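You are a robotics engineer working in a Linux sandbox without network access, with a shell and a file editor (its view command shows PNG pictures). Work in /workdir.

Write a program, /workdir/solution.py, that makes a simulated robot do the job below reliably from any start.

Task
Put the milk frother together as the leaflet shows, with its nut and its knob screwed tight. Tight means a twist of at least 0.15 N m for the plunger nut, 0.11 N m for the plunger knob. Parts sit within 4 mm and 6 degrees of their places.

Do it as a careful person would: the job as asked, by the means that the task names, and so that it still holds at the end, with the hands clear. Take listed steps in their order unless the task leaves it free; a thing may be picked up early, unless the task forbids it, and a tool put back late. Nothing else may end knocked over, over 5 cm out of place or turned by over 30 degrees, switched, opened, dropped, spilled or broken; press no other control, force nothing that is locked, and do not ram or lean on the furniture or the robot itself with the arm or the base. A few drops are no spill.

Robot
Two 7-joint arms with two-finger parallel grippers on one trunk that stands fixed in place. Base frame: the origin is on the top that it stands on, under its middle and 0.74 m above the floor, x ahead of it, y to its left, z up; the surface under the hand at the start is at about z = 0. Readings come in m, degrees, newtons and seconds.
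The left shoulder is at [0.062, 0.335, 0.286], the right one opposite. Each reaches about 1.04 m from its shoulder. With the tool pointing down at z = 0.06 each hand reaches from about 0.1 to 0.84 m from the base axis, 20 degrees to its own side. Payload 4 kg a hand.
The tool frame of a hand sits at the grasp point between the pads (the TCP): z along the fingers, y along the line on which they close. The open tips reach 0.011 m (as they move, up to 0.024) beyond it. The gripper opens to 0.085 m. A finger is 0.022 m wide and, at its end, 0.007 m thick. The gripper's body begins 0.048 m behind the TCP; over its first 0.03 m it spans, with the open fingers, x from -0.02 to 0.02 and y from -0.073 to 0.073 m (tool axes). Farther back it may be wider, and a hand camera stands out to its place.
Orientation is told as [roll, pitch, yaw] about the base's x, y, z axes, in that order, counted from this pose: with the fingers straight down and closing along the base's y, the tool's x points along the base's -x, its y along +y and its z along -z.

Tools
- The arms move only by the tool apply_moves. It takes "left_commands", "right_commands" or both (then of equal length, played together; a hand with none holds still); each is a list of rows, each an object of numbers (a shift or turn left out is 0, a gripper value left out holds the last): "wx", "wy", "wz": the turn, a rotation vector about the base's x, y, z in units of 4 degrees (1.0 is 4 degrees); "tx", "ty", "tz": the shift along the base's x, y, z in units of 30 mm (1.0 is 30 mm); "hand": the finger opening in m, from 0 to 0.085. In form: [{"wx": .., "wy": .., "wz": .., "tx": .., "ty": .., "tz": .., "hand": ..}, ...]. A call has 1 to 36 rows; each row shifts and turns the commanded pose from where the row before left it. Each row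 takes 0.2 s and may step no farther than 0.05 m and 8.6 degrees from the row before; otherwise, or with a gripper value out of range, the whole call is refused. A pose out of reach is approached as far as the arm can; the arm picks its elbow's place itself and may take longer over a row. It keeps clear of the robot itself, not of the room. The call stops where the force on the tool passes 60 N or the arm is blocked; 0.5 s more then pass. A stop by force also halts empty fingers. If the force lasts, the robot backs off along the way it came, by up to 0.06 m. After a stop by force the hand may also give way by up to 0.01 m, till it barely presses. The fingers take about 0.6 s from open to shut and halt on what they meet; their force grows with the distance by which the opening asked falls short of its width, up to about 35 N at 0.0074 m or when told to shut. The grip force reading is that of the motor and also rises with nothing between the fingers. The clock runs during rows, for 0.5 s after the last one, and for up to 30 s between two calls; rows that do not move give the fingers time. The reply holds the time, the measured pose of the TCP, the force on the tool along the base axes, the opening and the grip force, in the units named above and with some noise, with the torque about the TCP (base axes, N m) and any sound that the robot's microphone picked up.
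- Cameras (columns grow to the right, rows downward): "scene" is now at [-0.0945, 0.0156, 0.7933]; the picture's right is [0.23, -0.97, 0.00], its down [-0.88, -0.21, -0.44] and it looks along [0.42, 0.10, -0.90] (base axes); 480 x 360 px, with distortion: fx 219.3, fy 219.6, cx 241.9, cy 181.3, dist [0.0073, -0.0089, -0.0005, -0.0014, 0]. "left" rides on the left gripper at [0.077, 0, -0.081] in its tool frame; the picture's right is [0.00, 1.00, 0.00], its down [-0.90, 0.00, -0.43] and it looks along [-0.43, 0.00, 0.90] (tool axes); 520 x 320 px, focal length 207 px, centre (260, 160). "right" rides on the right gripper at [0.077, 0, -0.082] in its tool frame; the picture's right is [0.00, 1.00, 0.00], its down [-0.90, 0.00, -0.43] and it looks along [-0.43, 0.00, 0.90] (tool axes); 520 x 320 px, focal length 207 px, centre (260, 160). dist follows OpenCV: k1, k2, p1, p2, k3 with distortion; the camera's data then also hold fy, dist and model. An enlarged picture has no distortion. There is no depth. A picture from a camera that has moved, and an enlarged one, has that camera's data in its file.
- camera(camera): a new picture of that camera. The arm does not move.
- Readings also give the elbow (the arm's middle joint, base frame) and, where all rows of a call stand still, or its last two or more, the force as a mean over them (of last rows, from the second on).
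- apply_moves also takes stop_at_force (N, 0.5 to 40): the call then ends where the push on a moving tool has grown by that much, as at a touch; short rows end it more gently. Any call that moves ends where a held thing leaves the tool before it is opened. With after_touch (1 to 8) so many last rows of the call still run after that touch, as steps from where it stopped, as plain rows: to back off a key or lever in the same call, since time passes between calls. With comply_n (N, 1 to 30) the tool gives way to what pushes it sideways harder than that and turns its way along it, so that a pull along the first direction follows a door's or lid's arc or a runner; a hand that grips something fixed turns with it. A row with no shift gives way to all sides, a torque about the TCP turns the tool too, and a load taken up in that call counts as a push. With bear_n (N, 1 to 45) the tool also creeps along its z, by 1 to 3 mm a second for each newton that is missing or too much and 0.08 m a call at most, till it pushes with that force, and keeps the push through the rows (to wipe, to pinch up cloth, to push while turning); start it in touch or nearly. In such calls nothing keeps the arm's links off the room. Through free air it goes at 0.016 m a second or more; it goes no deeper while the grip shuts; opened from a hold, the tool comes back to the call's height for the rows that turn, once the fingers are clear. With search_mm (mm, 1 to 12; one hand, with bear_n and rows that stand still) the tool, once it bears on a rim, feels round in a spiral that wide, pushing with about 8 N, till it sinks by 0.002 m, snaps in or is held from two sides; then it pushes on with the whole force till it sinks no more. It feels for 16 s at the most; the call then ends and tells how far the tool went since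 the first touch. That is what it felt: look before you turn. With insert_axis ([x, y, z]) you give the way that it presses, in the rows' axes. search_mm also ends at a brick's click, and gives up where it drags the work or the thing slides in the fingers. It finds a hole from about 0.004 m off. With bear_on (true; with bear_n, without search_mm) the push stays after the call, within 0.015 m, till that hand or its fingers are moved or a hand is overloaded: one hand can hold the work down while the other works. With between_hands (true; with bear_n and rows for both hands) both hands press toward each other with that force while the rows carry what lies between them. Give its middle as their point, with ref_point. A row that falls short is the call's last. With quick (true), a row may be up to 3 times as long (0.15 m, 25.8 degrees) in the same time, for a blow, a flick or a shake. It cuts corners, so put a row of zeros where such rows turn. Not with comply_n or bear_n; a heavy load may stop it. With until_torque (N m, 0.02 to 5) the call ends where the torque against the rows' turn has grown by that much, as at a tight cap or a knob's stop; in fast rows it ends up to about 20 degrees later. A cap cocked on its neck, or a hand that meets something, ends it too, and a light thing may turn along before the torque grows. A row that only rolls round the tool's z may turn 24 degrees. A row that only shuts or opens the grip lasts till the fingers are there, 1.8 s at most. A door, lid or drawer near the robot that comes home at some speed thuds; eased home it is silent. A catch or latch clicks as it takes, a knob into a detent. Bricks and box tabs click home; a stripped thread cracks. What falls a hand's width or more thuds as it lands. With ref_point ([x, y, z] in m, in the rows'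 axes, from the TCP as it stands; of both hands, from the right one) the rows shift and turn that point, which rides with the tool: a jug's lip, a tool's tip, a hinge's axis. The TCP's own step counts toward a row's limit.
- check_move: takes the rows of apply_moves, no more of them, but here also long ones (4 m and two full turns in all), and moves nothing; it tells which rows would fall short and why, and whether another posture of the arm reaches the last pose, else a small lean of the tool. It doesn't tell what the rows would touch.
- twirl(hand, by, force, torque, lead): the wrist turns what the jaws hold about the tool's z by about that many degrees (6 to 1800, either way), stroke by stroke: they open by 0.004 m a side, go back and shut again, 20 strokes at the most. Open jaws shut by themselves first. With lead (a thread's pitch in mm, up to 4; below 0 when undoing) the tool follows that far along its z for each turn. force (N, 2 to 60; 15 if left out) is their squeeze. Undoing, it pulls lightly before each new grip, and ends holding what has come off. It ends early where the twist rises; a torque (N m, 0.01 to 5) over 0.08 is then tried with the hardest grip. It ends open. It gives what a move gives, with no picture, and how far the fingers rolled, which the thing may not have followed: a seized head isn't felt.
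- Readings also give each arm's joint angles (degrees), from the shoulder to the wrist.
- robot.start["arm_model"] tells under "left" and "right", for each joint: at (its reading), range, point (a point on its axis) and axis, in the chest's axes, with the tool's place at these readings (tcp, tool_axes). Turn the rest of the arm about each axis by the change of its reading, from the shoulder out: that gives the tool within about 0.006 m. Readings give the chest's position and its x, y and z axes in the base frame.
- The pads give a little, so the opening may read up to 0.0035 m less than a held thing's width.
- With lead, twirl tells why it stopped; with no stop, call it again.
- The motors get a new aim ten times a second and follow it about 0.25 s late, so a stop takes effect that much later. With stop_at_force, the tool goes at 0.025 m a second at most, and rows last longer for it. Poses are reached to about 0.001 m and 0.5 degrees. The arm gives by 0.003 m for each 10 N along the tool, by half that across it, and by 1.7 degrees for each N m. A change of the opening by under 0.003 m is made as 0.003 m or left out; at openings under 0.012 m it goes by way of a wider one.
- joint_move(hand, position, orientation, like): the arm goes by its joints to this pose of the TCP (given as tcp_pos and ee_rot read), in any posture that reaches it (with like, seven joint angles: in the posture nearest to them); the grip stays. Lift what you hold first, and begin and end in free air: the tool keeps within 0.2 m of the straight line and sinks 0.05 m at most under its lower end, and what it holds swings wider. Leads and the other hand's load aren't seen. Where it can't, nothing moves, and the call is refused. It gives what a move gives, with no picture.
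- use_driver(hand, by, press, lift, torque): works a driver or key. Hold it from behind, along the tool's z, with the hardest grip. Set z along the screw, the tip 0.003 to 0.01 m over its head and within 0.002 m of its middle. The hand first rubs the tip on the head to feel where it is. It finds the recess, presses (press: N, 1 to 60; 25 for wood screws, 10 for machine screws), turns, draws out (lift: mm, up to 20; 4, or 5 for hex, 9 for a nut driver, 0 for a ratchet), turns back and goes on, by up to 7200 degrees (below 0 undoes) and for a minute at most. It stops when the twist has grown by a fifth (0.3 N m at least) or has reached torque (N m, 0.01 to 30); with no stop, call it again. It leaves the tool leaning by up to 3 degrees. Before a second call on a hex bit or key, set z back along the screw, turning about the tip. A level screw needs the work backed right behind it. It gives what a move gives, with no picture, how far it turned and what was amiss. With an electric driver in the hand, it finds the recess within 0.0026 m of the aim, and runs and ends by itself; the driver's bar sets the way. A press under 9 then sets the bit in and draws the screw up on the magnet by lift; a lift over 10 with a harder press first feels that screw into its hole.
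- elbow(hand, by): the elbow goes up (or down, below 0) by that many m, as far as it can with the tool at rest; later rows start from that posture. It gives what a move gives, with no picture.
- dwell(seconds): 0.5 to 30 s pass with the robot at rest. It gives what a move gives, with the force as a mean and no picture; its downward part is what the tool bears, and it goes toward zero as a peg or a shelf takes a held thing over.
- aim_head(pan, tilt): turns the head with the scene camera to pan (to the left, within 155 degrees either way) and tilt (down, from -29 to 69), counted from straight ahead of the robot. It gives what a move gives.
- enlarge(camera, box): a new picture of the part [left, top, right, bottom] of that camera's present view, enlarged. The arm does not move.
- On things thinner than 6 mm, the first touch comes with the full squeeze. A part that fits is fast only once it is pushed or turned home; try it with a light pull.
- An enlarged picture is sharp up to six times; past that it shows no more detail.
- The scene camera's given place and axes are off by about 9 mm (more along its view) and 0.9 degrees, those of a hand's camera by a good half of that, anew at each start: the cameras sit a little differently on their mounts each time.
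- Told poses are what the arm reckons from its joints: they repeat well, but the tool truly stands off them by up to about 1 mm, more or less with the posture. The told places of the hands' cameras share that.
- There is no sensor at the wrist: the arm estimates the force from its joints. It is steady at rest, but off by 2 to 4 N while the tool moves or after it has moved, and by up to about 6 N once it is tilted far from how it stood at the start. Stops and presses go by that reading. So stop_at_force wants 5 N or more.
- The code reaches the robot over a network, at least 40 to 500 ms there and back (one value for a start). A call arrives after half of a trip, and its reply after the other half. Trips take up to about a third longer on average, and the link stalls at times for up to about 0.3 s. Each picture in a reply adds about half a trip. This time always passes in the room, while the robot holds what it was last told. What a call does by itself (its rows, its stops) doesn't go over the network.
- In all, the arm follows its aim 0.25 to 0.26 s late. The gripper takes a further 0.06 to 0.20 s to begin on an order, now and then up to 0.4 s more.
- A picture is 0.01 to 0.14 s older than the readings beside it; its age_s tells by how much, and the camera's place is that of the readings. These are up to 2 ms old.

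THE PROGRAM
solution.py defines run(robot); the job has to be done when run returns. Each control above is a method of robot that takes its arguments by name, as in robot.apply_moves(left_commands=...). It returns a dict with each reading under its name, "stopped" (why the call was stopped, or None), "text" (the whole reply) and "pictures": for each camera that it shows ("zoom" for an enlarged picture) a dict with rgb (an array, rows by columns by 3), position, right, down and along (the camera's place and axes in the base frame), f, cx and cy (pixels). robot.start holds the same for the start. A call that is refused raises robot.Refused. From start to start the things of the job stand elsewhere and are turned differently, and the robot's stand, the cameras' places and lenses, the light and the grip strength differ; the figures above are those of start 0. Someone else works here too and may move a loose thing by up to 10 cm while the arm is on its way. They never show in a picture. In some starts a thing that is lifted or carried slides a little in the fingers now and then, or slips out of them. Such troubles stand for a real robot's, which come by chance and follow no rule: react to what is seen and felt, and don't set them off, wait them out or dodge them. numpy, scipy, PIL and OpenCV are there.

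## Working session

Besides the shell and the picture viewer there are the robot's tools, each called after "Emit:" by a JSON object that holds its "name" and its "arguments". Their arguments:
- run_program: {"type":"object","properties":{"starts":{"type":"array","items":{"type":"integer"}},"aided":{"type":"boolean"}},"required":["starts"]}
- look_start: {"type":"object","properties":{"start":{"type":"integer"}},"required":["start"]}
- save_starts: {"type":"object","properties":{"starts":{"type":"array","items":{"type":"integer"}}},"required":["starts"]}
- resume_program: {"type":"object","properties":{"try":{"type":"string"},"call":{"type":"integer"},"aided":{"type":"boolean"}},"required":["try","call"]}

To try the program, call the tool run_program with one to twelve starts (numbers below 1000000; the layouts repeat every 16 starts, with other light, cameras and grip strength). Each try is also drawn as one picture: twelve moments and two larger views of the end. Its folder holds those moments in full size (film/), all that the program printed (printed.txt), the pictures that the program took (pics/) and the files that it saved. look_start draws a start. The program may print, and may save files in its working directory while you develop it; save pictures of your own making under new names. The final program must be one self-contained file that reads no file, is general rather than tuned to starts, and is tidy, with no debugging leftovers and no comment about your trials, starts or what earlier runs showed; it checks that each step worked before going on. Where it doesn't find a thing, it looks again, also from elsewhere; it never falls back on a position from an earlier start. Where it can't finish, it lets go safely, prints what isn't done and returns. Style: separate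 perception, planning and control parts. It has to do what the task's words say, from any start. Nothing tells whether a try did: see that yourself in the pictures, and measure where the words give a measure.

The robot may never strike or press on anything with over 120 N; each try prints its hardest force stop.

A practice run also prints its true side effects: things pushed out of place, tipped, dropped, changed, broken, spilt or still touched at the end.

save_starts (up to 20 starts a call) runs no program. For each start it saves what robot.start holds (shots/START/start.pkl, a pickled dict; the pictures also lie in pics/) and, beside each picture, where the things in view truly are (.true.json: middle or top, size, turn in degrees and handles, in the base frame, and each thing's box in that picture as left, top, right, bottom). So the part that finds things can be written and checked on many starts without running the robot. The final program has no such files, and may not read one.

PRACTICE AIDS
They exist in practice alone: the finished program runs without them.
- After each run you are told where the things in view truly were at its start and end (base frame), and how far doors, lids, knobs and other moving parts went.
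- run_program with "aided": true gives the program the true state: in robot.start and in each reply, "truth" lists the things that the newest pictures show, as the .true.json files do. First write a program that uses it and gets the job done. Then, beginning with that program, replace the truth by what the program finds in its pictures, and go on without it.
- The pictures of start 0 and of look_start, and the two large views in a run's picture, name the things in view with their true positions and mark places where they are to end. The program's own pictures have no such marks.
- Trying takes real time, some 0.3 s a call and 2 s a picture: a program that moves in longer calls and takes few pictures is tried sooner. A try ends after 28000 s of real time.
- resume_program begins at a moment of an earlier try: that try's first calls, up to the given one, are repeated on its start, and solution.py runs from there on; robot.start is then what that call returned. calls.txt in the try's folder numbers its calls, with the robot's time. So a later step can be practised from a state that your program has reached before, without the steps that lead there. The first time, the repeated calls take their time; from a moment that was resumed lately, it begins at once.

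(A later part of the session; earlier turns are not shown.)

```bash
cd /workdir; ls; wc -l src/*.py; cat dev/build.sh; cat dev/trace.py
```

```text
dev
pics
runs
shots
solution.py
src
start0
  135 src/a_geometry.py
   91 src/b_parts.py
  161 src/c1_find.py
  112 src/c2_fit.py
   36 src/c3_jug.py
   63 src/c4_places.py
  461 src/d_planning.py
  224 src/e_control.py
  276 src/f_lookout.py
  377 src/g_job.py
 1936 total
#!/bin/bash
# build solution.py; with "trace" the development trace is appended
cd /workdir; cat src/*.py > solution.py; if [ "$1" = trace ]; then cat dev/trace.py >> solution.py; fi
python -m py_compile solution.py && rm -rf __pycache__; wc -l solution.py


# ---- development trace (never part of the final program)
import time as _time, traceback as _tb, pickle as _pickle
np.set_printoptions(precision=4, suppress=True, linewidth=200)
_TN = {'frother jug': JUG, 'plunger': PLUNGER, 'coarse sieve': COARSE, 'fine sieve': FINE, 'sieve spacer': SPACER,
       'frother lid': LID, 'plunger nut': NUT, 'plunger knob': KNOB}
_S = dict(n=0, t=0.0, depth=0, truth={}, f=None, pics=[], link=None, seen=set())


def _log(*a):
    if _S['f'] is None:
        _S['f'] = open('trace.txt', 'w')
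    print('%4d %6.1f ' % (_S['n'], _S['t']) + '  ' * _S['depth'] + ' '.join(str(x) for x in a), file=_S['f'], flush=True)


def _pose(T):
    return '%s tilt %.1f' % ((origin(T) * 1000).round(1), angle(T[:3, 2], UP))


def _brief(x):
    if isinstance(x, np.ndarray):
        return _pose(x) if x.shape == (4, 4) else str((x * 1000).round(1)) if x.shape == (3,) else 'array%s' % (x.shape,)
    if isinstance(x, (float, np.floating)):
        return '%.4g' % x
    if isinstance(x, (tuple, list)):
        return '(' + ', '.join(_brief(y) for y in x) + ')'
    if isinstance(x, Arm):
        return x.side
    if isinstance(x, Part):
        return next((n for n, p in PARTS.items() if p is x), 'rod end')
    if isinstance(x, Plan):
        return 'Plan(%s %.0f %s%s)' % (x.side, x.cost, x.joints.round(), '' if x.via is None else ' via')
    if isinstance(x, (str, bool, int, np.bool_)) or x is None:
        return str(x)
    return '.'


_call = Link.call


def _traced_call(self, control, **k):
    r = _call(self, control, **k)
    _S['n'] += 1
    _S['t'] = r.get('time', _S['t'])
    _S['link'] = self
    tr = r.get('truth')
    if tr:
        for t in (tr['things'] if isinstance(tr, dict) else tr):
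            if 'yaw' not in t or 'centre' not in t:
                continue
            old = _S['truth'].get(t['name'])
            _S['truth'][t['name']] = t
            if old is None or length(np.array(old['centre']) - t['centre']) > 0.0015 or abs(old['yaw'] - t['yaw']) > 1.5:
                _log('      * truth', t['name'], t['centre'], t['yaw'], t['size'])
    if r.get('stopped') or r.get('sound') or 'sound' in r.get('text', '').lower():
        side = next((s for s in SIDES if s + '_commands' in k), k.get('hand', 'left'))
        _log('   ! stopped:', r.get('stopped'), '| z %.4f' % r[side + '_tcp_pos'][2], 'F', r[side + '_wrist_force'],
             [l for l in r['text'].split('\n') if 'sound' in l.lower()])
    if control == 'enlarge':
        _S['pics'].append((_S['n'], k['camera'], r['pictures']['zoom']))
    return r


Link.call = _traced_call


def _wrap(cls, name, quiet=False):
    f = getattr(cls, name)

    def g(self, *a, **k):
        if not quiet:
            _log('>', name, *[_brief(x) for x in a])
        _S['depth'] += 1
        t0 = _time.process_time()
        try:
            r = f(self, *a, **k)
        except Trouble as e:
            _log('TROUBLE', e)
            raise
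        finally:
            _S['depth'] -= 1
        if isinstance(self, Arm):
            _log('.', name, self.side, *[_brief(x) for x in a[-1:]], '->', _brief(r), '| at', _pose(self.pose), 'open %.4f' % self.opening,
                 'grip', self.reading('grip_force'), 'F', self.reading('wrist_force'), 'Tz', self.reading('torque')[2], 'q', self.joints.round())
        elif r is not None or quiet:
            _log('<', name, *([_brief(x) for x in a] if quiet else []), '->', _brief(r), 'cpu %.1f' % (_time.process_time() - t0))
        return r
    setattr(cls, name, g)


for _n in [n for n in vars(Job) if not n.startswith('_') and n not in ('steps', 'well_held') and callable(getattr(Job, n))]:
    _wrap(Job, _n)
for _n in [n for n in vars(Lookout) if n.startswith(('see_', 'inspect', 'visit', 'lose', 'check_lead', 'calibrate', 'doubt', 'survey', 'glance', 'nut_gap'))]:
    _wrap(Lookout, _n)
for _n in ('go', 'touch', 'swing', 'grip', 'spin', 'upthrust'):
    _wrap(Arm, _n, True)
for _n in ('rest', 'workplace'):
    _wrap(Planner, _n, True)
_start = Rig.start


def _traced_start(self, plan, task):
    _log('start', task, _brief(plan))
    return _start(self, plan, task)


Rig.start = _traced_start
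_glance = Lookout.glance


def _traced_glance(self, *a):
    _glance(self, *a)
    _log('     leads', {n: [(round(float(s), 2), (m[:2] * 1000).round().astype(int).tolist()) for s, m in sorted(l, key=lambda x: -x[0])[:2]]
                        for n, l in self.leads.items()})


Lookout.glance = _traced_glance


def _overlay(view, part, place, score, hidden=None):
    im = np.ascontiguousarray(view.rgb[:, :, ::-1]).clip(0, 255).astype(np.uint8)
    points, _, seen = outline(part, place, view.eye)
    if hidden is not None:
        seen = seen & ~hidden(points)
    for p in view.project(points[seen]):
        if np.abs(p).max() < 5000:
            cv2.circle(im, (int(p[0] * 16), int(p[1] * 16)), 16, (255, 0, 255), -1, cv2.LINE_AA, 4)
    cv2.putText(im, '%d %s %.2f' % (_S['n'], _brief(part), score), (3, 18), 0, .6, (0, 255, 255), 1)
    k = 0
    while (_S['n'], k) in _S['seen']:
        k += 1
    _S['seen'].add((_S['n'], k))
    _S.setdefault('ims', []).append(cv2.resize(im, (390, 240), interpolation=cv2.INTER_AREA))


def _true(name):
    t = next((t for n, t in _S['truth'].items() if _TN.get(n) == name), None)
    return 'truth centre %s yaw %s' % (t['centre'], t['yaw']) if t else ''


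_lying, _held, _standing, _rim = lying_place, held_place, standing_place, fit_rim


def lying_place(view, name, middle):
    place, score = _lying(view, name, middle)
    _log('  lying', name, _pose(place), 'score %.2f' % score, _true(name))
    _overlay(view, PARTS[name], place, score)
    return place, score


def held_place(view, part, place, tool, opening):
    found, score = _held(view, part, place, tool, opening)
    _log('  held', _brief(part), _pose(found), 'in tool', _pose(np.linalg.inv(tool) @ found), 'moved',
         ((origin(found) - origin(place)) * 1000).round(1), 'score %.2f' % score, _true(_brief(part)))
    _overlay(view, part, found, score, behind_fingers(tool, opening, view.eye))
    return found, score


def standing_place(views, part, foot, across, along, hidden=None):
    found, score = _standing(views, part, foot, across, along, hidden)
    _log('  standing', _brief(part), _brief(found), 'moved', _brief(found - foot), 'score %.2f' % score,
         _true(PLUNGER if part is ROD_END else _brief(part)))
    for view in views:
        _overlay(view, part, upright(found), score, hidden)
    return found, score


def fit_rim(views, middles, play):
    mount, rim, share = _rim(views, middles, play)
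    _log('  rim', _brief(rim), 'share %.2f' % share, 'mount', _brief(origin(mount)), _true(JUG))
    return mount, rim, share


_run = run


def run(robot):
    try:
        _run(robot)
    except Exception:
        _log(_tb.format_exc())
        print(_tb.format_exc()[-900:])
    ims = _S.get('ims', [])
    for first in range(0, len(ims), 20):
        page = ims[first:first + 20]
        page += [page[0] * 0] * (-len(page) % 4)
        cv2.imwrite('fits%d.jpg' % (first // 20), np.vstack([np.hstack(page[i:i + 4]) for i in range(0, len(page), 4)]))
    print('calls', _S['n'], 'time', _S['t'], 'cpu %.0f' % _time.process_time())
```

```bash
cd /workdir; cat src/g_job.py
```

```text
# ======================================================================================
# The job
# ======================================================================================

PITCH = 0.001               # of both threads
NUT_PRESS = 23.0            # on the wheel, so that it holds about 0.22 N m before it slips round
KNOB_PRESS = 20.0
WEDGE_HEIGHT, WEDGE_OPENING = 0.0405, 0.015     # of the TCP over the knob's underside, and of the fingers


class Job:
    def __init__(self, robot):
        self.rig = Rig(robot)
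        self.scene, self.planner, self.lookout = self.rig.scene, self.rig.planner, Lookout(self.rig)
        self.arm = self.held = self.grasp = None       # the arm, the part free in its hand, its pose there

    def steps(self):
        """What is to be done, in the leaflet's order."""
        yield 'find the parts', self.find_parts
        yield 'put the plunger into the jug', lambda: self.into_jug(PLUNGER)
        for name in (COARSE, SPACER, FINE, NUT):
            yield f'put the {name} on the rod', lambda name=name: self.onto_rod(name)
        yield 'screw the nut tight', self.screw_nut
        yield 'put the plunger back into the jug', lambda: self.into_jug(LOADED)
        yield 'put the lid on', lambda: self.onto_rod(LID)
        yield 'put the knob on the rod', self.start_knob
        yield 'screw the knob tight', self.screw_knob

    def find_parts(self):
        for arm in self.rig.arms.values():
            arm.go(shifted(arm.pose, (0.36 - origin(arm.pose)[2]) * UP))
        self.lookout.survey()
        jug = origin(self.lookout.whereabouts(JUG))
        for side in SIDES:
            if side not in self.lookout.sides:
                self.lookout.calibrate(side)
        self.lookout.correct_survey(jug)

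    # ---------------------------------------------------------------- Taking and putting down

    def approach(self, name, sides):
        """Bring a hand to where it is ready to take a loose part; return it with its plan."""
        for _ in range(8):
            place = self.lookout.whereabouts(name)
            sides = sides if self.planner.pick(sides, name, place) is not None else SIDES
            plan = self.planner.pick(sides, name, place)
            if plan is None:
                arm = self.lookout.visit(origin(place), TRAVEL_HEIGHT)
                if arm is None:
                    self.lookout.doubt(name)
                elif name in self.scene.things:
                    self.lookout.inspect(arm, name)
                continue
            arm = self.rig.begin(plan, f'reach the {name}')
            arm.grip(PARTS[name].width + FINGER_ROOM)
            self.lookout.glance(arm.camera, origin(place), 0.3)
            if name not in self.scene.things or length(origin(self.scene.things[name]) - origin(place)) > 0.025:
                continue
            arm.go(plan.stations[1])
            if self.lookout.inspect(arm, name):
                plan = self.planner.pick(sides, name, self.scene.things[name])
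                if (plan is not None and plan.side == arm.side and np.abs(plan.joints - arm.joints)[[2, 4, 6]].max() < 45
                        and length(turn_between(arm.pose, plan.stations[1])) < 32
                        and length(origin(arm.pose) - origin(plan.stations[1])) < 0.05):
                    return arm, plan
            arm.go(raised(arm.pose))
        raise Trouble(f'no way was found to take the {name}')

    def take(self, arm, name, place, stations):
        """Shut the hand on a part and lift it."""
        above, ready, tool = stations
        arm.settle(ready, backed(tool, 0.015))
        if arm.touch(tool, 0.003):
            if length(origin(arm.pose) - origin(tool)) > 0.003:
                raise Trouble(f'the hand met something on its way to the {name}')
            arm.go(backed(arm.pose, 0.001))
        arm.grip(SHUT)
        if not arm.holds(name):
            raise Trouble(f'the hand missed the {name}')
        self.arm, self.held, self.grasp = arm, name, np.linalg.inv(arm.pose) @ place
        self.lookout.forget(name)
        arm.go(ready, above, step=0.015)
        self.check_grasp()

    def check_grasp(self):
        self.grasp = self.lookout.see_grasp(self.arm, self.held, self.grasp)
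        if PARTS[self.held].reversible and self.grasp[2, 2] > 0:
            middle = carry(self.grasp, [PARTS[self.held].middle * UP])[0]
            self.grasp = turned(self.grasp, 180 * self.grasp[:3, 0], middle)

    def well_held(self):
        return angle(self.grasp[:3, 2], -UP) <= PARTS[self.held].lean

    def pick(self, name, sides):
        """Take a loose part in one of these hands. If it lies badly for that, it is first stood on the board."""
        for _ in range(5):
            arm, plan = self.approach(name, sides)
            self.take(arm, name, self.scene.things[name], plan.stations)
            if self.well_held() and arm.side in sides:
                return arm
            self.set_down()
        raise Trouble(f'the {name} could not be taken straight')

    def fetch(self, name):
        return self.pick(name, self.planner.fitters(name) or SIDES)

    def set_down(self, spots=None):
        """Stand the held part on the board."""
        arm, name = self.arm, self.held
        spots = self.planner.free_spots()[0][:12:2] if spots is None else spots
        plan = self.planner.set_down(arm.side, name, self.grasp, spots)
        self.rig.begin(plan, f'put the {name} down')
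        tool = plan.stations[1]
        arm.go(shifted(tool, 0.012 * UP), step=0.015)
        arm.touch(shifted(tool, -0.004 * UP))
        self.lookout.know(name, tool @ self.grasp)
        if name == LOADED:
            self.scene.things.pop(PLUNGER, None)
        self.held = None
        arm.withdraw()

    def release(self):
        self.held = None
        self.arm.grip(self.arm.opening + 0.012)

    # ---------------------------------------------------------------- Fitting

    def go_to_jug(self, name):
        """Go to where the camera sees past a held part to the jug; return that pose."""
        for _ in range(4):
            self.rig.begin(self.planner.fitting(self.arm.side, name, self.grasp), f'fit the {name}')
            if name == KNOB:
                tip = origin(self.scene.things[PLUNGER]) + ROD_LENGTH * UP
                self.arm.wind_to(-WRIST_END)
                self.arm.go(aimed(self.arm.pose, tip, ROD_IN_VIEW))
            if self.lookout.see_jug(self.arm):
                return self.arm.pose
        raise Trouble('the jug does not stay in its place')

    def tool_for(self, foot):
        """The tool pose, turned as little as may be, that has the held part upright at that place."""
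        self.check_grasp()
        if not self.well_held():
            raise Trouble(f'the {self.held} has swung in the fingers')
        return pose(foot, axes(UP, (self.arm.pose @ self.grasp)[:3, 0])) @ np.linalg.inv(self.grasp)

    def into_jug(self, name):
        if name not in self.lookout.leads:
            return
        arm = self.fetch(name)
        self.go_to_jug(name)
        floor = origin(self.scene.things[JUG]) + JUG_FLOOR * UP
        tool = self.tool_for(floor)
        arm.settle(shifted(tool, (RIM_HEIGHT + 0.03) * UP), shifted(tool, (RIM_HEIGHT + 0.005) * UP))
        if not arm.touch(shifted(tool, 0.008 * UP), 0.005):
            arm.touch(shifted(tool, -0.006 * UP))
        if origin(arm.pose)[2] > origin(tool)[2] + 0.006 or not arm.holds(name):
            arm.go(raised(arm.pose, name))
            raise Trouble(f'the {name} did not go down into the jug')
        self.release()
        self.scene.things[PLUNGER] = upright(floor)
        arm.go(raised(arm.pose), aimed(tool, floor + ROD_LENGTH * UP, ROD_IN_VIEW))
        try:
            self.lookout.see_rod_in_jug(arm)
        except Trouble:
            self.lookout.lose(name)
            raise

    def start_on_rod(self):
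        """Set the held part's bore over the rod's tip; return the pose from which the rod was seen."""
        arm = self.arm
        outlook = self.go_to_jug(self.held)
        for nudge in [0 * UP, 0 * UP] + [0.0012 * heading(bearing) for bearing in (0, 180, 90, 270)]:
            tip = self.lookout.see_rod_in_jug(arm) + ROD_LENGTH * UP
            tool = self.tool_for(tip + nudge)
            arm.settle(shifted(tool, 0.02 * UP), shifted(tool, 0.003 * UP))
            arm.touch(shifted(tool, -0.009 * UP))
            if origin(arm.pose)[2] < origin(tool)[2] - 0.003:
                return outlook
            arm.go(shifted(tool, 0.02 * UP), outlook)
        raise Trouble(f'the {self.held} does not go onto the rod')

    def onto_rod(self, name):
        """Take a part down the rod as far as the hand can go, and let it slide to its seat."""
        arm = self.fetch(name)
        outlook = self.start_on_rod()
        start = arm.pose
        if name == LID:
            seat = origin(self.scene.things[JUG]) + (JUG_FLOOR + SEATS[LID]) * UP
            tool = shifted(start, seat - origin(start @ self.grasp))
            if not arm.touch(shifted(tool, 0.012 * UP), 0.005):
                arm.touch(shifted(tool, -0.003 * UP))
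        else:
            height = carry(start, [FINGERTIP * UP])[0, 2] - origin(self.scene.things[JUG])[2]
            arm.touch(shifted(start, (RIM_HEIGHT - 0.012 - height) * UP), 0.005)
        self.release()
        arm.go(shifted(start, 0.03 * UP), outlook)
        foot = self.lookout.see_rod_in_jug(arm)
        if not self.lookout.see_on_rod(arm, name, foot, SEATS[name] + NUT_THREAD * (name == NUT)):
            self.lookout.lose(name)
            raise Trouble(f'the {name} is not in its place on the rod')
        self.lookout.lid_on = name == LID

    # ---------------------------------------------------------------- The nut

    def out_of_jug(self, side):
        for _ in range(4):
            plan = self.planner.pick([side], LOADED, self.scene.things[PLUNGER])
            arm = self.rig.begin(plan, 'reach the rod')
            arm.grip(PARTS[LOADED].width + FINGER_ROOM)
            if self.lookout.see_jug(arm):
                before = origin(self.scene.things[PLUNGER])
                foot = self.lookout.see_rod_in_jug(arm)
                self.take(arm, LOADED, upright(foot), shifted(plan.stations, foot - before))
                self.scene.things.pop(PLUNGER)
                return
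        raise Trouble('the jug does not stay in its place')

    def hands_to_plunger(self):
        """Stand the plunger where both hands get at it; return the hand above it and the other hand's plan."""
        for _ in range(4):
            out = LOADED in self.lookout.leads
            pair = self.planner.two_hands(origin(self.lookout.whereabouts(LOADED))) if out else None
            if pair is None:
                side, spot = self.planner.workplace(self.scene.things[LOADED if out else PLUNGER])
                self.pick(LOADED, [side]) if out else self.out_of_jug(side)
                self.set_down(spot[None])
                continue
            before = origin(self.scene.things[LOADED])
            self.rig.begin(pair[1], 'reach the nut')
            top = self.rig.start(self.planner.twirl(pair[0].side, before, past=True), 'reach the rod')
            self.lookout.glance(top.camera, before, 0.3)
            if LOADED in self.scene.things and self.lookout.inspect(top, LOADED):
                shift = origin(self.scene.things[LOADED]) - before
                if length(shift) < 0.008:
                    return top, replace(pair[1], stations=shifted(pair[1].stations, shift))
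        raise Trouble('the plunger could not be stood where both hands get at it')

    def screw_nut(self):
        """One hand holds the nut while the other turns the rod up through it; then the nut is turned tight."""
        top, wrench = self.hands_to_plunger()
        side = self.rig.arms[wrench.side]
        _, ready, at_nut = wrench.stations[:3]
        foot = origin(self.scene.things[LOADED])
        side.grip(PARTS[NUT].width + FINGER_ROOM)
        side.go(ready)
        nut = self.lookout.see_from_side(side, NUT, foot + (SEATS[NUT] + NUT_THREAD / 2) * UP, 0.004, 0.004)
        side.settle(shifted(at_nut, nut - foot - (SEATS[NUT] + NUT_THREAD) * UP))
        side.grip(SHUT)
        if not side.holds(NUT):
            raise Trouble('the hand missed the nut')
        self.run_nut_down(top, side, foot)
        self.turn_nut_tight(top, side, foot)
        top.withdraw()
        side.go(ready, wrench.stations[0])

    def run_nut_down(self, top, side, foot):
        top.grip(0.016)
        top.wind_to(WRIST_END)
        foot = self.lookout.see_rod(top, foot)
        tool = pose(foot + (ROD_LENGTH - 0.004) * UP, axes(-UP, top.pose[:3, 0]))
        top.settle(backed(tool, 0.04), tool)
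        sieve, idle = foot + SEATS[FINE] * UP, 0
        for _ in range(14):
            top.grip(SHUT)
            top.spin(2 * WRIST_END, PITCH * 2 * WRIST_END / 360)
            top.grip(0.016)
            before, sieve = sieve, self.lookout.see_from_side(side, FINE, sieve, 0.002, 0.002)
            idle = idle + 1 if sieve[2] - before[2] < PITCH / 3 else 0
            if idle and self.lookout.nut_gap(side, sieve) < 0.0015:
                if idle == 2:
                    return
            top.wind_to(WRIST_END)
        raise Trouble('the nut does not run down its thread')

    def turn_nut_tight(self, top, side, foot):
        """The rod is pressed down so that the wheel holds on the board, up to a safe twist."""
        top.go(backed(top.pose, 0.045))
        top.grip(SHUT)
        side.touch(shifted(side.pose, -(NUT_THREAD + 0.002) * UP), 0.001)
        side.grip(PARTS[NUT].width + 0.01)
        foot = self.lookout.see_rod(top, foot)
        top.settle(shifted(pose(foot, top.pose[:3, :3]), (ROD_LENGTH + FINGERTIP + 0.002) * UP))
        start = side.pose
        with top.pressing(NUT_PRESS, top.upthrust()):
            for _ in range(4):
                side.grip(SHUT)
                arc = turned(side.pose, np.linspace(0, -WRENCH_TURN, 7)[:, None] * UP, foot)
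                side.move(rows_along(arc))
                side.grip(PARTS[NUT].width + 0.01)
                side.settle(*arc[::-3], start)

    # ---------------------------------------------------------------- The knob

    def start_knob(self):
        arm = self.fetch(KNOB)
        outlook = self.start_on_rod()
        self.held = None
        self.turn_knob(arm)
        arm.go(raised(arm.pose), outlook)
        if self.lookout.see_knob(arm) is None:
            self.lookout.lose(KNOB)
            raise Trouble('the knob is not on the rod')

    def turn_knob(self, arm):
        """One stroke. A light push keeps the plunger from turning along."""
        arm.grip(SHUT)
        arm.sink(0.002)
        arm.wind_to(WRIST_END, -PITCH * 2 * WRIST_END / 360)
        arm.grip(PARTS[KNOB].width + 0.012)

    def screw_knob(self):
        arm, part = self.arm, PARTS[KNOB]
        self.go_to_jug(KNOB)
        arm.grip(part.width + 0.012)
        knob, heights = self.lookout.see_knob(arm), []
        while knob is not None and len(heights) < 20:
            heights.append(knob[2] - origin(self.scene.things[PLUNGER])[2] - SEATS[KNOB])
            if len(heights) > 3 and heights[-3] - heights[-1] < 0.7 * PITCH and heights[-1] < 0.002:
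                self.turn_knob_tight(arm, knob)
                return
            tool = pose(knob + (part.grip - part.reach + FINGERTIP) * UP, axes(-UP, arm.pose[:3, 0]))
            arm.settle(backed(tool, 0.035 * (len(heights) == 1)), tool)
            self.turn_knob(arm)
            knob = self.lookout.see_knob_round(arm, knob)
        raise Trouble('the knob does not run down its thread')

    def turn_knob_tight(self, arm, knob):
        """The fingers wedge on the knob's shoulder and press, so that the wheel holds on the jug's floor."""
        arm.settle(pose(knob + WEDGE_HEIGHT * UP, axes(-UP, arm.pose[:3, 0])))
        unloaded = arm.upthrust()
        arm.grip(WEDGE_OPENING)
        with arm.pressing(KNOB_PRESS, unloaded):
            arm.spin(-45, step=5)
            arm.grip(PARTS[KNOB].width + 0.012)
        arm.withdraw()

    # ---------------------------------------------------------------- Trouble

    def let_go(self):
        """Put down what is held and take both hands out of the way."""
        name = self.held
        if name is not None and self.arm.holds(name):
            with reported():
                self.set_down()
        for arm in sorted(self.rig.arms.values(), key=lambda arm: -origin(arm.pose)[2]):
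            with reported():
                arm.withdraw()
        with reported():
            if self.held is not None:
                self.held = None
                self.lookout.lose(name)
            self.rig.retire()

    def attempt(self, task, step):
        for _ in range(6):
            with reported(f'Trying to {task}: '):
                step()
                return True
            self.let_go()
        return False


@contextmanager
def reported(preface=''):
    try:
        yield
    except Trouble as trouble:
        print(f'{preface}{trouble}')


def run(robot):
    job = Job(robot)
    steps = list(job.steps())
    while steps and job.attempt(*steps[0]):
        del steps[0]
    print('Not done: ' + '; '.join(task for task, _ in steps) if steps else 'The frother is put together.')
```

```bash
cd /workdir; cat src/e_control.py src/f_lookout.py
```

```text
# ======================================================================================
# Control
# ======================================================================================

ROWS_PER_CALL = 36
SHUT = 0.0
TOUCH = 6.0                 # the force that counts as a touch
STIFFNESS = 2400.0          # of the arm against a push from below, at most


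class Link:
    """The robot, with its latest readings."""

    def __init__(self, robot):
        self.robot = robot
        self.readings = dict(robot.start)

    def call(self, control, **arguments):
        try:
            reply = getattr(self.robot, control)(**arguments)
        except self.robot.Refused as refusal:
            raise Trouble(f'{control} was refused: {refusal}') from None
        self.readings.update(reply)
        return reply


class Camera:
    """A camera that rides on something whose pose is known."""

    def __init__(self, link, name, carrier):
        self.link, self.name, self.carrier = link, name, carrier
        self.whole = View(link.robot.start['pictures'][name])
        self.seat = np.linalg.inv(carrier()) @ self.whole.told
        self.mount = np.eye(4)          # its true pose in the frame of its told pose

    def look(self, point=None, span=None):
        """A new picture: the whole view, or enlarged to show a span of so many metres round a point."""
        size = self.whole.size
        middle, half = size / 2, size / 2
        if point is not None:
            local = carry(np.linalg.inv(self.carrier() @ self.seat @ self.mount), [point])[0]
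            scale = self.whole.focal / max(local[2], 0.01)
            half = half * np.clip(scale * span / size[1], 1 / 6, 1)
            middle = np.clip(self.whole.centre + scale * local[:2], half, size - half)
        reply = self.link.call('enlarge', camera=self.name, box=np.r_[middle - half, middle + half].tolist())
        view = View(reply['pictures']['zoom'], self.mount)
        self.seat = np.linalg.inv(self.carrier()) @ view.told
        return view


def rows_along(poses):
    """Rows for apply_moves that step from each pose to the next."""
    steps = np.c_[np.diff(origin(poses), axis=0) / 0.03, turn_between(poses[:-1], poses[1:]) / 4]
    return [dict(zip(('tx', 'ty', 'tz', 'wx', 'wy', 'wz'), map(float, step))) for step in steps]


class Arm:
    """One arm with its gripper and hand camera."""

    def __init__(self, link, side):
        self.link, self.side = link, side
        self.chain = Chain(link.readings, side)
        self.camera = Camera(link, side, lambda: self.pose)

    def reading(self, name):
        return np.array(self.link.readings[f'{self.side}_{name}'], float)

    @property
    def pose(self):
        turn = Rotation.from_euler('xyz', self.reading('ee_rot'), degrees=True).as_matrix()
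        return pose(self.reading('tcp_pos'), turn @ TOOL_DOWN)

    @property
    def joints(self):
        return self.reading('joint angles')

    @property
    def opening(self):
        return float(self.reading('opening'))

    def balls(self):
        return self.chain.balls(self.joints, hand_balls(self.opening))

    def holds(self, name):
        return -0.0035 < self.opening - PARTS[name].width < 0.003

    def upthrust(self):
        """The upward force on the tool at rest."""
        self.link.call('dwell', seconds=0.5)
        return float(self.reading('wrist_force')[2])

    def play(self, rows, **options):
        """Run the rows; tell why they were stopped, if they were."""
        for first in range(0, len(rows), ROWS_PER_CALL):
            commands = {f'{self.side}_commands': rows[first:first + ROWS_PER_CALL]}
            stopped = self.link.call('apply_moves', **commands, **options)['stopped']
            if stopped:
                return stopped
        return None

    def move(self, rows):
        stopped = self.play(rows)
        if stopped:
            raise Trouble(f'the {self.side} arm was stopped: {stopped}')

    def go(self, *stations, step=0.03, within=0.004):
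        """Go in straight lines through free air, and take out what error is left."""
        for _ in range(3):
            self.move(rows_along(route(self.pose, *stations, step=step)) + [{}])
            stations = stations[-1:]
            error = length(origin(self.pose) - origin(stations[0]))
            if error < within:
                return
        if error > 0.004:
            raise Trouble(f'the {self.side} arm did not get there')

    def settle(self, *stations):
        self.go(*stations, step=0.02, within=0.0003)

    def touch(self, target, step=0.0015):
        """Creep toward a pose; tell whether something was met on the way."""
        return self.play(rows_along(route(self.pose, target, step=step)) + [{}], stop_at_force=TOUCH) is not None

    def swing(self, joints, target):
        """Go by the joints to a pose, in the given posture."""
        if np.abs(joints - self.joints).max() < 10:
            self.go(target)
            return
        turn = Rotation.from_matrix(target[:3, :3] @ TOOL_DOWN).as_euler('xyz', degrees=True)
        try:
            stopped = self.link.call('joint_move', hand=self.side, position=origin(target).tolist(),
                                     orientation=turn.tolist(), like=joints.tolist())['stopped']
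        except Trouble:
            if joints[5] * self.joints[5] < 0:
                raise
            self.go(*self.chain.forward(np.linspace(self.joints, joints, 12)[1:-1])[0], target)
            return
        if stopped:
            raise Trouble(f'the {self.side} arm was stopped: {stopped}')

    def grip(self, opening):
        self.move([{'hand': float(np.clip(opening, 0, 0.085))}])

    def spin(self, degrees, rise=0.0, step=8.5):
        """Turn the tool anticlockwise about the vertical."""
        count = max(1, int(np.ceil(abs(degrees) / step)))
        self.move([{'wz': float(degrees / count / 4), 'tz': float(rise / count / 0.03)}] * count)

    def wind_to(self, wrist, rise=0.0):
        """Turn the downward tool until the last joint reads so much."""
        self.spin(self.chain.wrist(self.joints) - wrist, rise)

    def sink(self, depth):
        self.move([{'tz': -depth / 0.06}] * 2)

    @contextmanager
    def pressing(self, force, unloaded):
        """Bear down with that force, over what the tool reads when unloaded, for the length of the block."""
        depth = 0.0
        for _ in range(8):
            lacking = force - (self.upthrust() - unloaded)
            if lacking < 1 or depth > 0.02:
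                break
            step = min(lacking / STIFFNESS, 0.005)
            self.sink(step)
            depth += step
        try:
            if lacking > 3:
                raise Trouble(f'the {self.side} hand found nothing firm to press on')
            yield
        finally:
            self.play([{'tz': depth / 0.06}] * 2)

    def withdraw(self):
        """Let go, draw back along the fingers and rise."""
        if origin(self.pose)[2] < TRAVEL_HEIGHT - 0.01:
            self.grip(self.opening + 0.012)
            self.go(backed(self.pose, 0.06), raised(backed(self.pose, READY)))


class Rig:
    """Both arms and the head camera, in the scene."""

    def __init__(self, robot):
        self.link = Link(robot)
        self.arms = {side: Arm(self.link, side) for side in SIDES}
        self.head = Camera(self.link, 'scene', lambda: np.eye(4))
        self.scene = Scene()
        self.planner = Planner(self.scene, self.arms)

    def balls(self):
        return np.concatenate([MAST] + [np.r_[arm.chain.column, arm.balls()] for arm in self.arms.values()])

    def start(self, plan, task):
        """Go to the first station of a plan."""
        if plan is None:
            raise Trouble(f'no way was found to {task}')
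        arm = self.arms[plan.side]
        if plan.via is not None:
            arm.swing(plan.via, arm.chain.forward(plan.via)[0])
        arm.swing(plan.joints, plan.stations[0])
        return arm

    def make_room(self, plan):
        """Get the other arm out of a plan's way; tell whether that can be done."""
        other = self.planner.other(plan.side)
        if gap(other.balls(), plan.swept) > 0.07:
            return True
        rest = self.planner.rest(other.side, plan.swept)
        if rest is not None:
            self.start(rest, 'make room')
        return rest is not None

    def begin(self, plan, task):
        return self.start(plan if plan is not None and self.make_room(plan) else None, task)

    def retire(self):
        """Take both arms to their resting places."""
        for side in SIDES:
            rest = self.planner.rest(side, self.planner.other(side).balls())
            if rest is not None:
                self.start(rest, 'rest')


# ======================================================================================
# Looking: the cameras keep the scene up to date
# ======================================================================================

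SURE, FAINT = 0.4, 0.22     # the share of a part's outline that a picture has to bear out, in the open and on the rod


class Lookout:
    def __init__(self, rig):
        self.rig, self.scene = rig, rig.scene
        self.leads = {name: [] for name in PARTS if name != LOADED}     # of loose parts: (score, middle)
        self.misses = []        # (name, place) where a close look found nothing
        self.sides = []         # the arms whose cameras are calibrated
        self.lid_on = False

    def middle(self, name):
        return carry(self.scene.things[name], [PARTS[name].middle * UP])[0]

    def know(self, name, place):
        self.scene.things[name] = place
        self.leads[name] = [(1.0, self.middle(name))]

    def forget(self, name):
        """A part no longer lies on the table."""
        self.scene.things.pop(name, None)
        self.leads.pop(name, None)

    def doubt(self, name):
        """A part is not where it was thought to be."""
        middle = self.middle(name)
        self.misses.append((name, middle))
        self.leads[name] = [lead for lead in self.leads[name] if length(lead[1] - middle) > 0.02]
        del self.scene.things[name]
        self.follow_leads(name)

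    def follow_leads(self, name):
        """Take a part to be where it was seen best."""
        if self.leads[name]:
            middle = max(self.leads[name], key=lambda lead: lead[0])[1]
            if name not in self.scene.things or length((middle - self.middle(name)) * FLAT) > 0.012:
                foot = middle * FLAT + self.scene.ground(middle) * UP
                self.scene.things[name] = upright(foot)

    def in_sight(self, view, name, middle):
        """Whether neither the robot nor another thing stands between the camera and a part at that place."""
        line = np.c_[middle + np.linspace(0, 0.8, 50)[:, None] * (view.eye - middle), np.zeros(50)]
        return gap(line, self.rig.balls()) > 0 and (name == JUG or self.scene.room_to_things(line, (name,)) > 0)

    def glance(self, camera, point, span):
        """Look round a point for all the loose parts."""
        view = camera.look(point, span)
        grid = table_grid(point, 0.7 * span)
        for name, leads in self.leads.items():
            if name == JUG and self.lid_on:
                continue
            for index, (score, middle) in enumerate(leads):
                searched = np.abs(middle - point)[:2].max() < 0.7 * span - 0.05 and view.shows(middle)
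                if searched and self.in_sight(view, name, middle):
                    leads[index] = (score / 2, middle)
            for score, middle in sightings(view, name, grid):
                score *= 1 if self.in_sight(view, name, middle) else 0.4
                score *= 0.3 ** sum(length(middle - miss) < 0.02 for missed, miss in self.misses if missed == name)
                if self.scene.off_board(middle) < 0.25 and (name == JUG or self.scene.backdrop.depth(middle) < 0.02):
                    leads.append((score, middle))
            leads[:] = [lead for lead in leads if lead[0] > (0.04 if name == PLUNGER else 0.1)]
            self.follow_leads(name)

    def scan(self):
        for point in carry(self.scene.board.place, [(along, 0, 0) for along in (0, -0.27, 0.27)]):
            self.glance(self.rig.head, point, 0.45)

    def survey(self):
        """Find the board and the parts with the head's camera, turning the head where need be."""
        for pan in (None, 20, -20, 60, -60):
            if pan is not None:
                self.rig.link.call('aim_head', pan=pan, tilt=60)
            view = self.rig.head.look()
            try:
                board = Board(view)
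            except Trouble:
                continue
            feet = [(*arm.chain.foot, 0.13) for arm in self.rig.arms.values()]
            self.scene.lay_out(board, Backdrop(view, board), np.r_[feet, self.rig.balls()])
            self.scan()
            return
        raise Trouble('the board is not in view')

    def visit(self, point, height=0.33):
        """Look at a place with whichever hand gets there best."""
        plan = self.rig.planner.look(self.sides or SIDES, point, height)
        if plan is None or not self.rig.make_room(plan):
            return None
        arm = self.rig.start(plan, 'look round')
        self.glance(arm.camera, point, 0.35)
        return arm

    def well_seen(self, name):
        return any(score > PARTS[name].plain for score, _ in self.leads[name])

    def check_lead(self, name):
        """Go and look at the place where a part is thought to be."""
        arm = self.visit(self.middle(name) * FLAT)
        if name in self.scene.things and not self.well_seen(name):
            if arm is None or name == JUG:
                self.doubt(name)
            else:
                self.inspect(arm, name)

    def whereabouts(self, name):
        """Where a loose part is; while that is in doubt, the head and then the hands search the table."""
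        if not self.well_seen(name):
            self.scan()
        places = [(0, 0), (0.25, 0), (-0.25, 0), (0, -0.2), (0.3, -0.2), (-0.3, -0.2), (0.42, 0.1), (-0.42, 0.1)]
        for point in carry(self.scene.board.place, np.c_[places, np.zeros(len(places))]):
            if name in self.scene.things and not self.well_seen(name):
                self.check_lead(name)
            if self.well_seen(name):
                return self.scene.things[name]
            self.visit(point)
        self.misses = [miss for miss in self.misses if miss[0] != name]
        raise Trouble(f'the {name} is nowhere to be seen')

    def lose(self, name):
        """A part has left the hand for nobody knows where. The plunger may have dropped into the jug."""
        self.scene.things.pop(name, None)
        self.leads[name] = []
        if name in (PLUNGER, LOADED):
            self.scene.things.pop(PLUNGER, None)
            arm = self.visit(origin(self.scene.things[JUG]))
            with suppress(Trouble):
                if arm is not None:
                    self.see_jug(arm)
                    foot = self.see_rod_in_jug(arm)
                    self.forget(name)
                    self.scene.things[PLUNGER] = upright(foot)

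    def inspect(self, arm, name):
        """Look closely at a loose part; tell whether it is there."""
        middle = self.middle(name)
        view = arm.camera.look(middle, 2 * PARTS[name].radius + 0.04)
        for seen in [view.slide(seen, middle[2]) for _, seen in sightings(view, name, table_grid(middle, 0.04))[:2]] + [middle]:
            place, score = lying_place(view, name, seen)
            if score > SURE:
                self.know(name, place)
                return True
        self.doubt(name)
        return False

    def rim_middles(self, view, middle, reach):
        return [view.slide(seen, self.scene.ground(seen) + RIM_HEIGHT)
                for _, seen in sightings(view, JUG, table_grid(middle, reach))[:3]]

    def calibrate(self, side):
        """Find how a hand's camera truly sits, from five pictures of the jug's rim."""
        for _ in range(4):
            before = origin(self.whereabouts(JUG))
            plan = self.rig.planner.calibration(side)
            arm = self.rig.begin(plan, 'look at the jug')
            arm.grip(0.085)
            self.glance(arm.camera, before + 0.05 * UP, 0.3)
            shift = origin(self.whereabouts(JUG)) - before
            if length(shift) > 0.035 or length(origin(arm.pose) - origin(plan.stations[0])) > 0.01:
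                continue
            rim, views, middles = before + shift + RIM_HEIGHT * UP, [], []
            for station in plan.stations:
                arm.go(shifted(station, shift))
                views.append(arm.camera.look(rim, 0.16))
                middles.append((self.rim_middles(views[-1], rim, 0.07) + [rim])[0])
            mount, rim, share = fit_rim(views, middles, np.repeat([5, 0.6], 3))
            if share > 0.15:
                arm.camera.mount = mount
                for view in views:
                    view.camera = view.camera @ mount
                foot = rim - RIM_HEIGHT * UP
                self.know(JUG, pose(foot, rotation(handle_bearing(views, foot) * UP)))
                self.sides.append(side)
                return
        raise Trouble(f'the {side} camera did not get a good view of the jug')

    def correct_survey(self, jug):
        """Shift the board and the leaflet by what the head's camera was off at the jug."""
        shift = (origin(self.scene.things[JUG]) - jug) * FLAT
        if length(shift) < 0.035:
            self.scene.board.place = self.scene.backdrop.place = shifted(self.scene.board.place, shift)

    def see_jug(self, arm):
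        """Look at the jug from close above; tell whether it stands near where it was thought to."""
        jug = self.scene.things[JUG]
        for span in (0.17, 0.4):
            view = arm.camera.look(origin(jug) + RIM_HEIGHT * UP, span)
            foot = self.jug_foot(view, origin(jug), span / 2)
            if foot is not None:
                moved = length(foot - origin(jug)) > 0.01
                frame = rotation(handle_bearing([view], foot) * UP) if moved else jug[:3, :3]
                self.know(JUG, pose(foot, frame))
                if PLUNGER not in self.leads and PLUNGER in self.scene.things:
                    self.scene.things[PLUNGER] = shifted(self.scene.things[PLUNGER], foot - origin(jug))
                return not moved
        raise Trouble('the jug is not in view')

    def jug_foot(self, view, near, reach):
        """Where the jug stands, told by its rim or by the lid on it."""
        if self.lid_on:
            seat = (JUG_FLOOR + SEATS[LID]) * UP
            for _, seen in sightings(view, LID, table_grid(near, reach) + seat)[:3]:
                seen = view.slide(seen, self.scene.ground(seen) + seat[2] + PARTS[LID].middle)
                foot, score = standing_place([view], PARTS[LID], seen - PARTS[LID].middle * UP, 0.004, 0)
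                if score > SURE:
                    return foot - seat
            return None
        rim = near + RIM_HEIGHT * UP
        for middle in self.rim_middles(view, rim, reach) + [rim]:
            _, middle, share = fit_rim([view], [middle], np.full(6, 0.001))
            if share > 0.2:
                return middle - RIM_HEIGHT * UP
        return None

    def see_rod(self, arm, foot):
        """The foot of the plunger, told by its tip, when it stands near that place."""
        view = arm.camera.look(foot + ROD_LENGTH * UP, 0.03)
        foot, score = standing_place([view], ROD_END, foot, 0.005, 0)
        if score < SURE:
            raise Trouble('the tip of the rod is not in view')
        return foot

    def see_rod_in_jug(self, arm):
        foot = self.see_rod(arm, origin(self.scene.things[JUG]) + JUG_FLOOR * UP)
        self.scene.things[PLUNGER] = upright(foot)
        return foot

    def see_on_rod(self, arm, name, foot, height):
        """Whether a part sits at that height on the plunger in the jug."""
        part, jug = PARTS[name], origin(self.scene.things[JUG])
        view = arm.camera.look(foot + (height + part.middle) * UP, 2 * part.radius + 0.02)
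        return standing_place([view], part, foot + height * UP, 0.002, 0, behind_wall(jug, view.eye))[1] > FAINT

    def see_from_side(self, arm, name, near, across, along):
        """Where a part on the rod is, for a hand that looks from the side."""
        part = PARTS[name]
        view = arm.camera.look(near + part.middle * UP, 2 * part.radius + 0.01)
        seen, score = standing_place([view], part, near, across, along, behind_fingers(arm.pose, arm.opening, view.eye))
        if score < FAINT:
            raise Trouble(f'the {name} is not in view on the rod')
        return seen

    def nut_gap(self, arm, sieve):
        nut = self.see_from_side(arm, NUT, sieve + (SEATS[NUT] - SEATS[FINE] + NUT_THREAD / 2) * UP, 0.002, 0.004)
        return nut[2] - sieve[2] - (SEATS[NUT] - SEATS[FINE])

    def see_knob(self, arm):
        """Where the knob is on the rod, or None."""
        near = origin(self.scene.things[PLUNGER]) + (SEATS[KNOB] + 0.003) * UP
        view = arm.camera.look(near + PARTS[KNOB].middle * UP, 0.05)
        knob, score = standing_place([view], PARTS[KNOB], near, 0.001, 0.004)
        return knob if score > SURE else None

    def see_knob_round(self, arm, near):
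        """The same from two sides, while the wrist goes back round the knob."""
        views = []
        for wrist in (0, -WRIST_END):
            arm.wind_to(wrist)
            views.append(arm.camera.look(near + PARTS[KNOB].middle * UP, 0.05))
        knob, score = standing_place(views, PARTS[KNOB], near, 0.002, 0.002)
        return knob if score > SURE else None

    def see_grasp(self, arm, name, grasp):
        """The pose in the tool frame of a held part that had this one."""
        part, tool = PARTS[name], arm.pose
        if arm.holds(name):
            view = arm.camera.look(carry(tool @ grasp, [part.middle * UP])[0], 2 * part.radius + 0.02)
            place, score = held_place(view, part, tool @ grasp, tool, arm.opening)
            if score > SURE:
                return np.linalg.inv(tool) @ place
        raise Trouble(f'the {name} is not in the hand as it should be')
```

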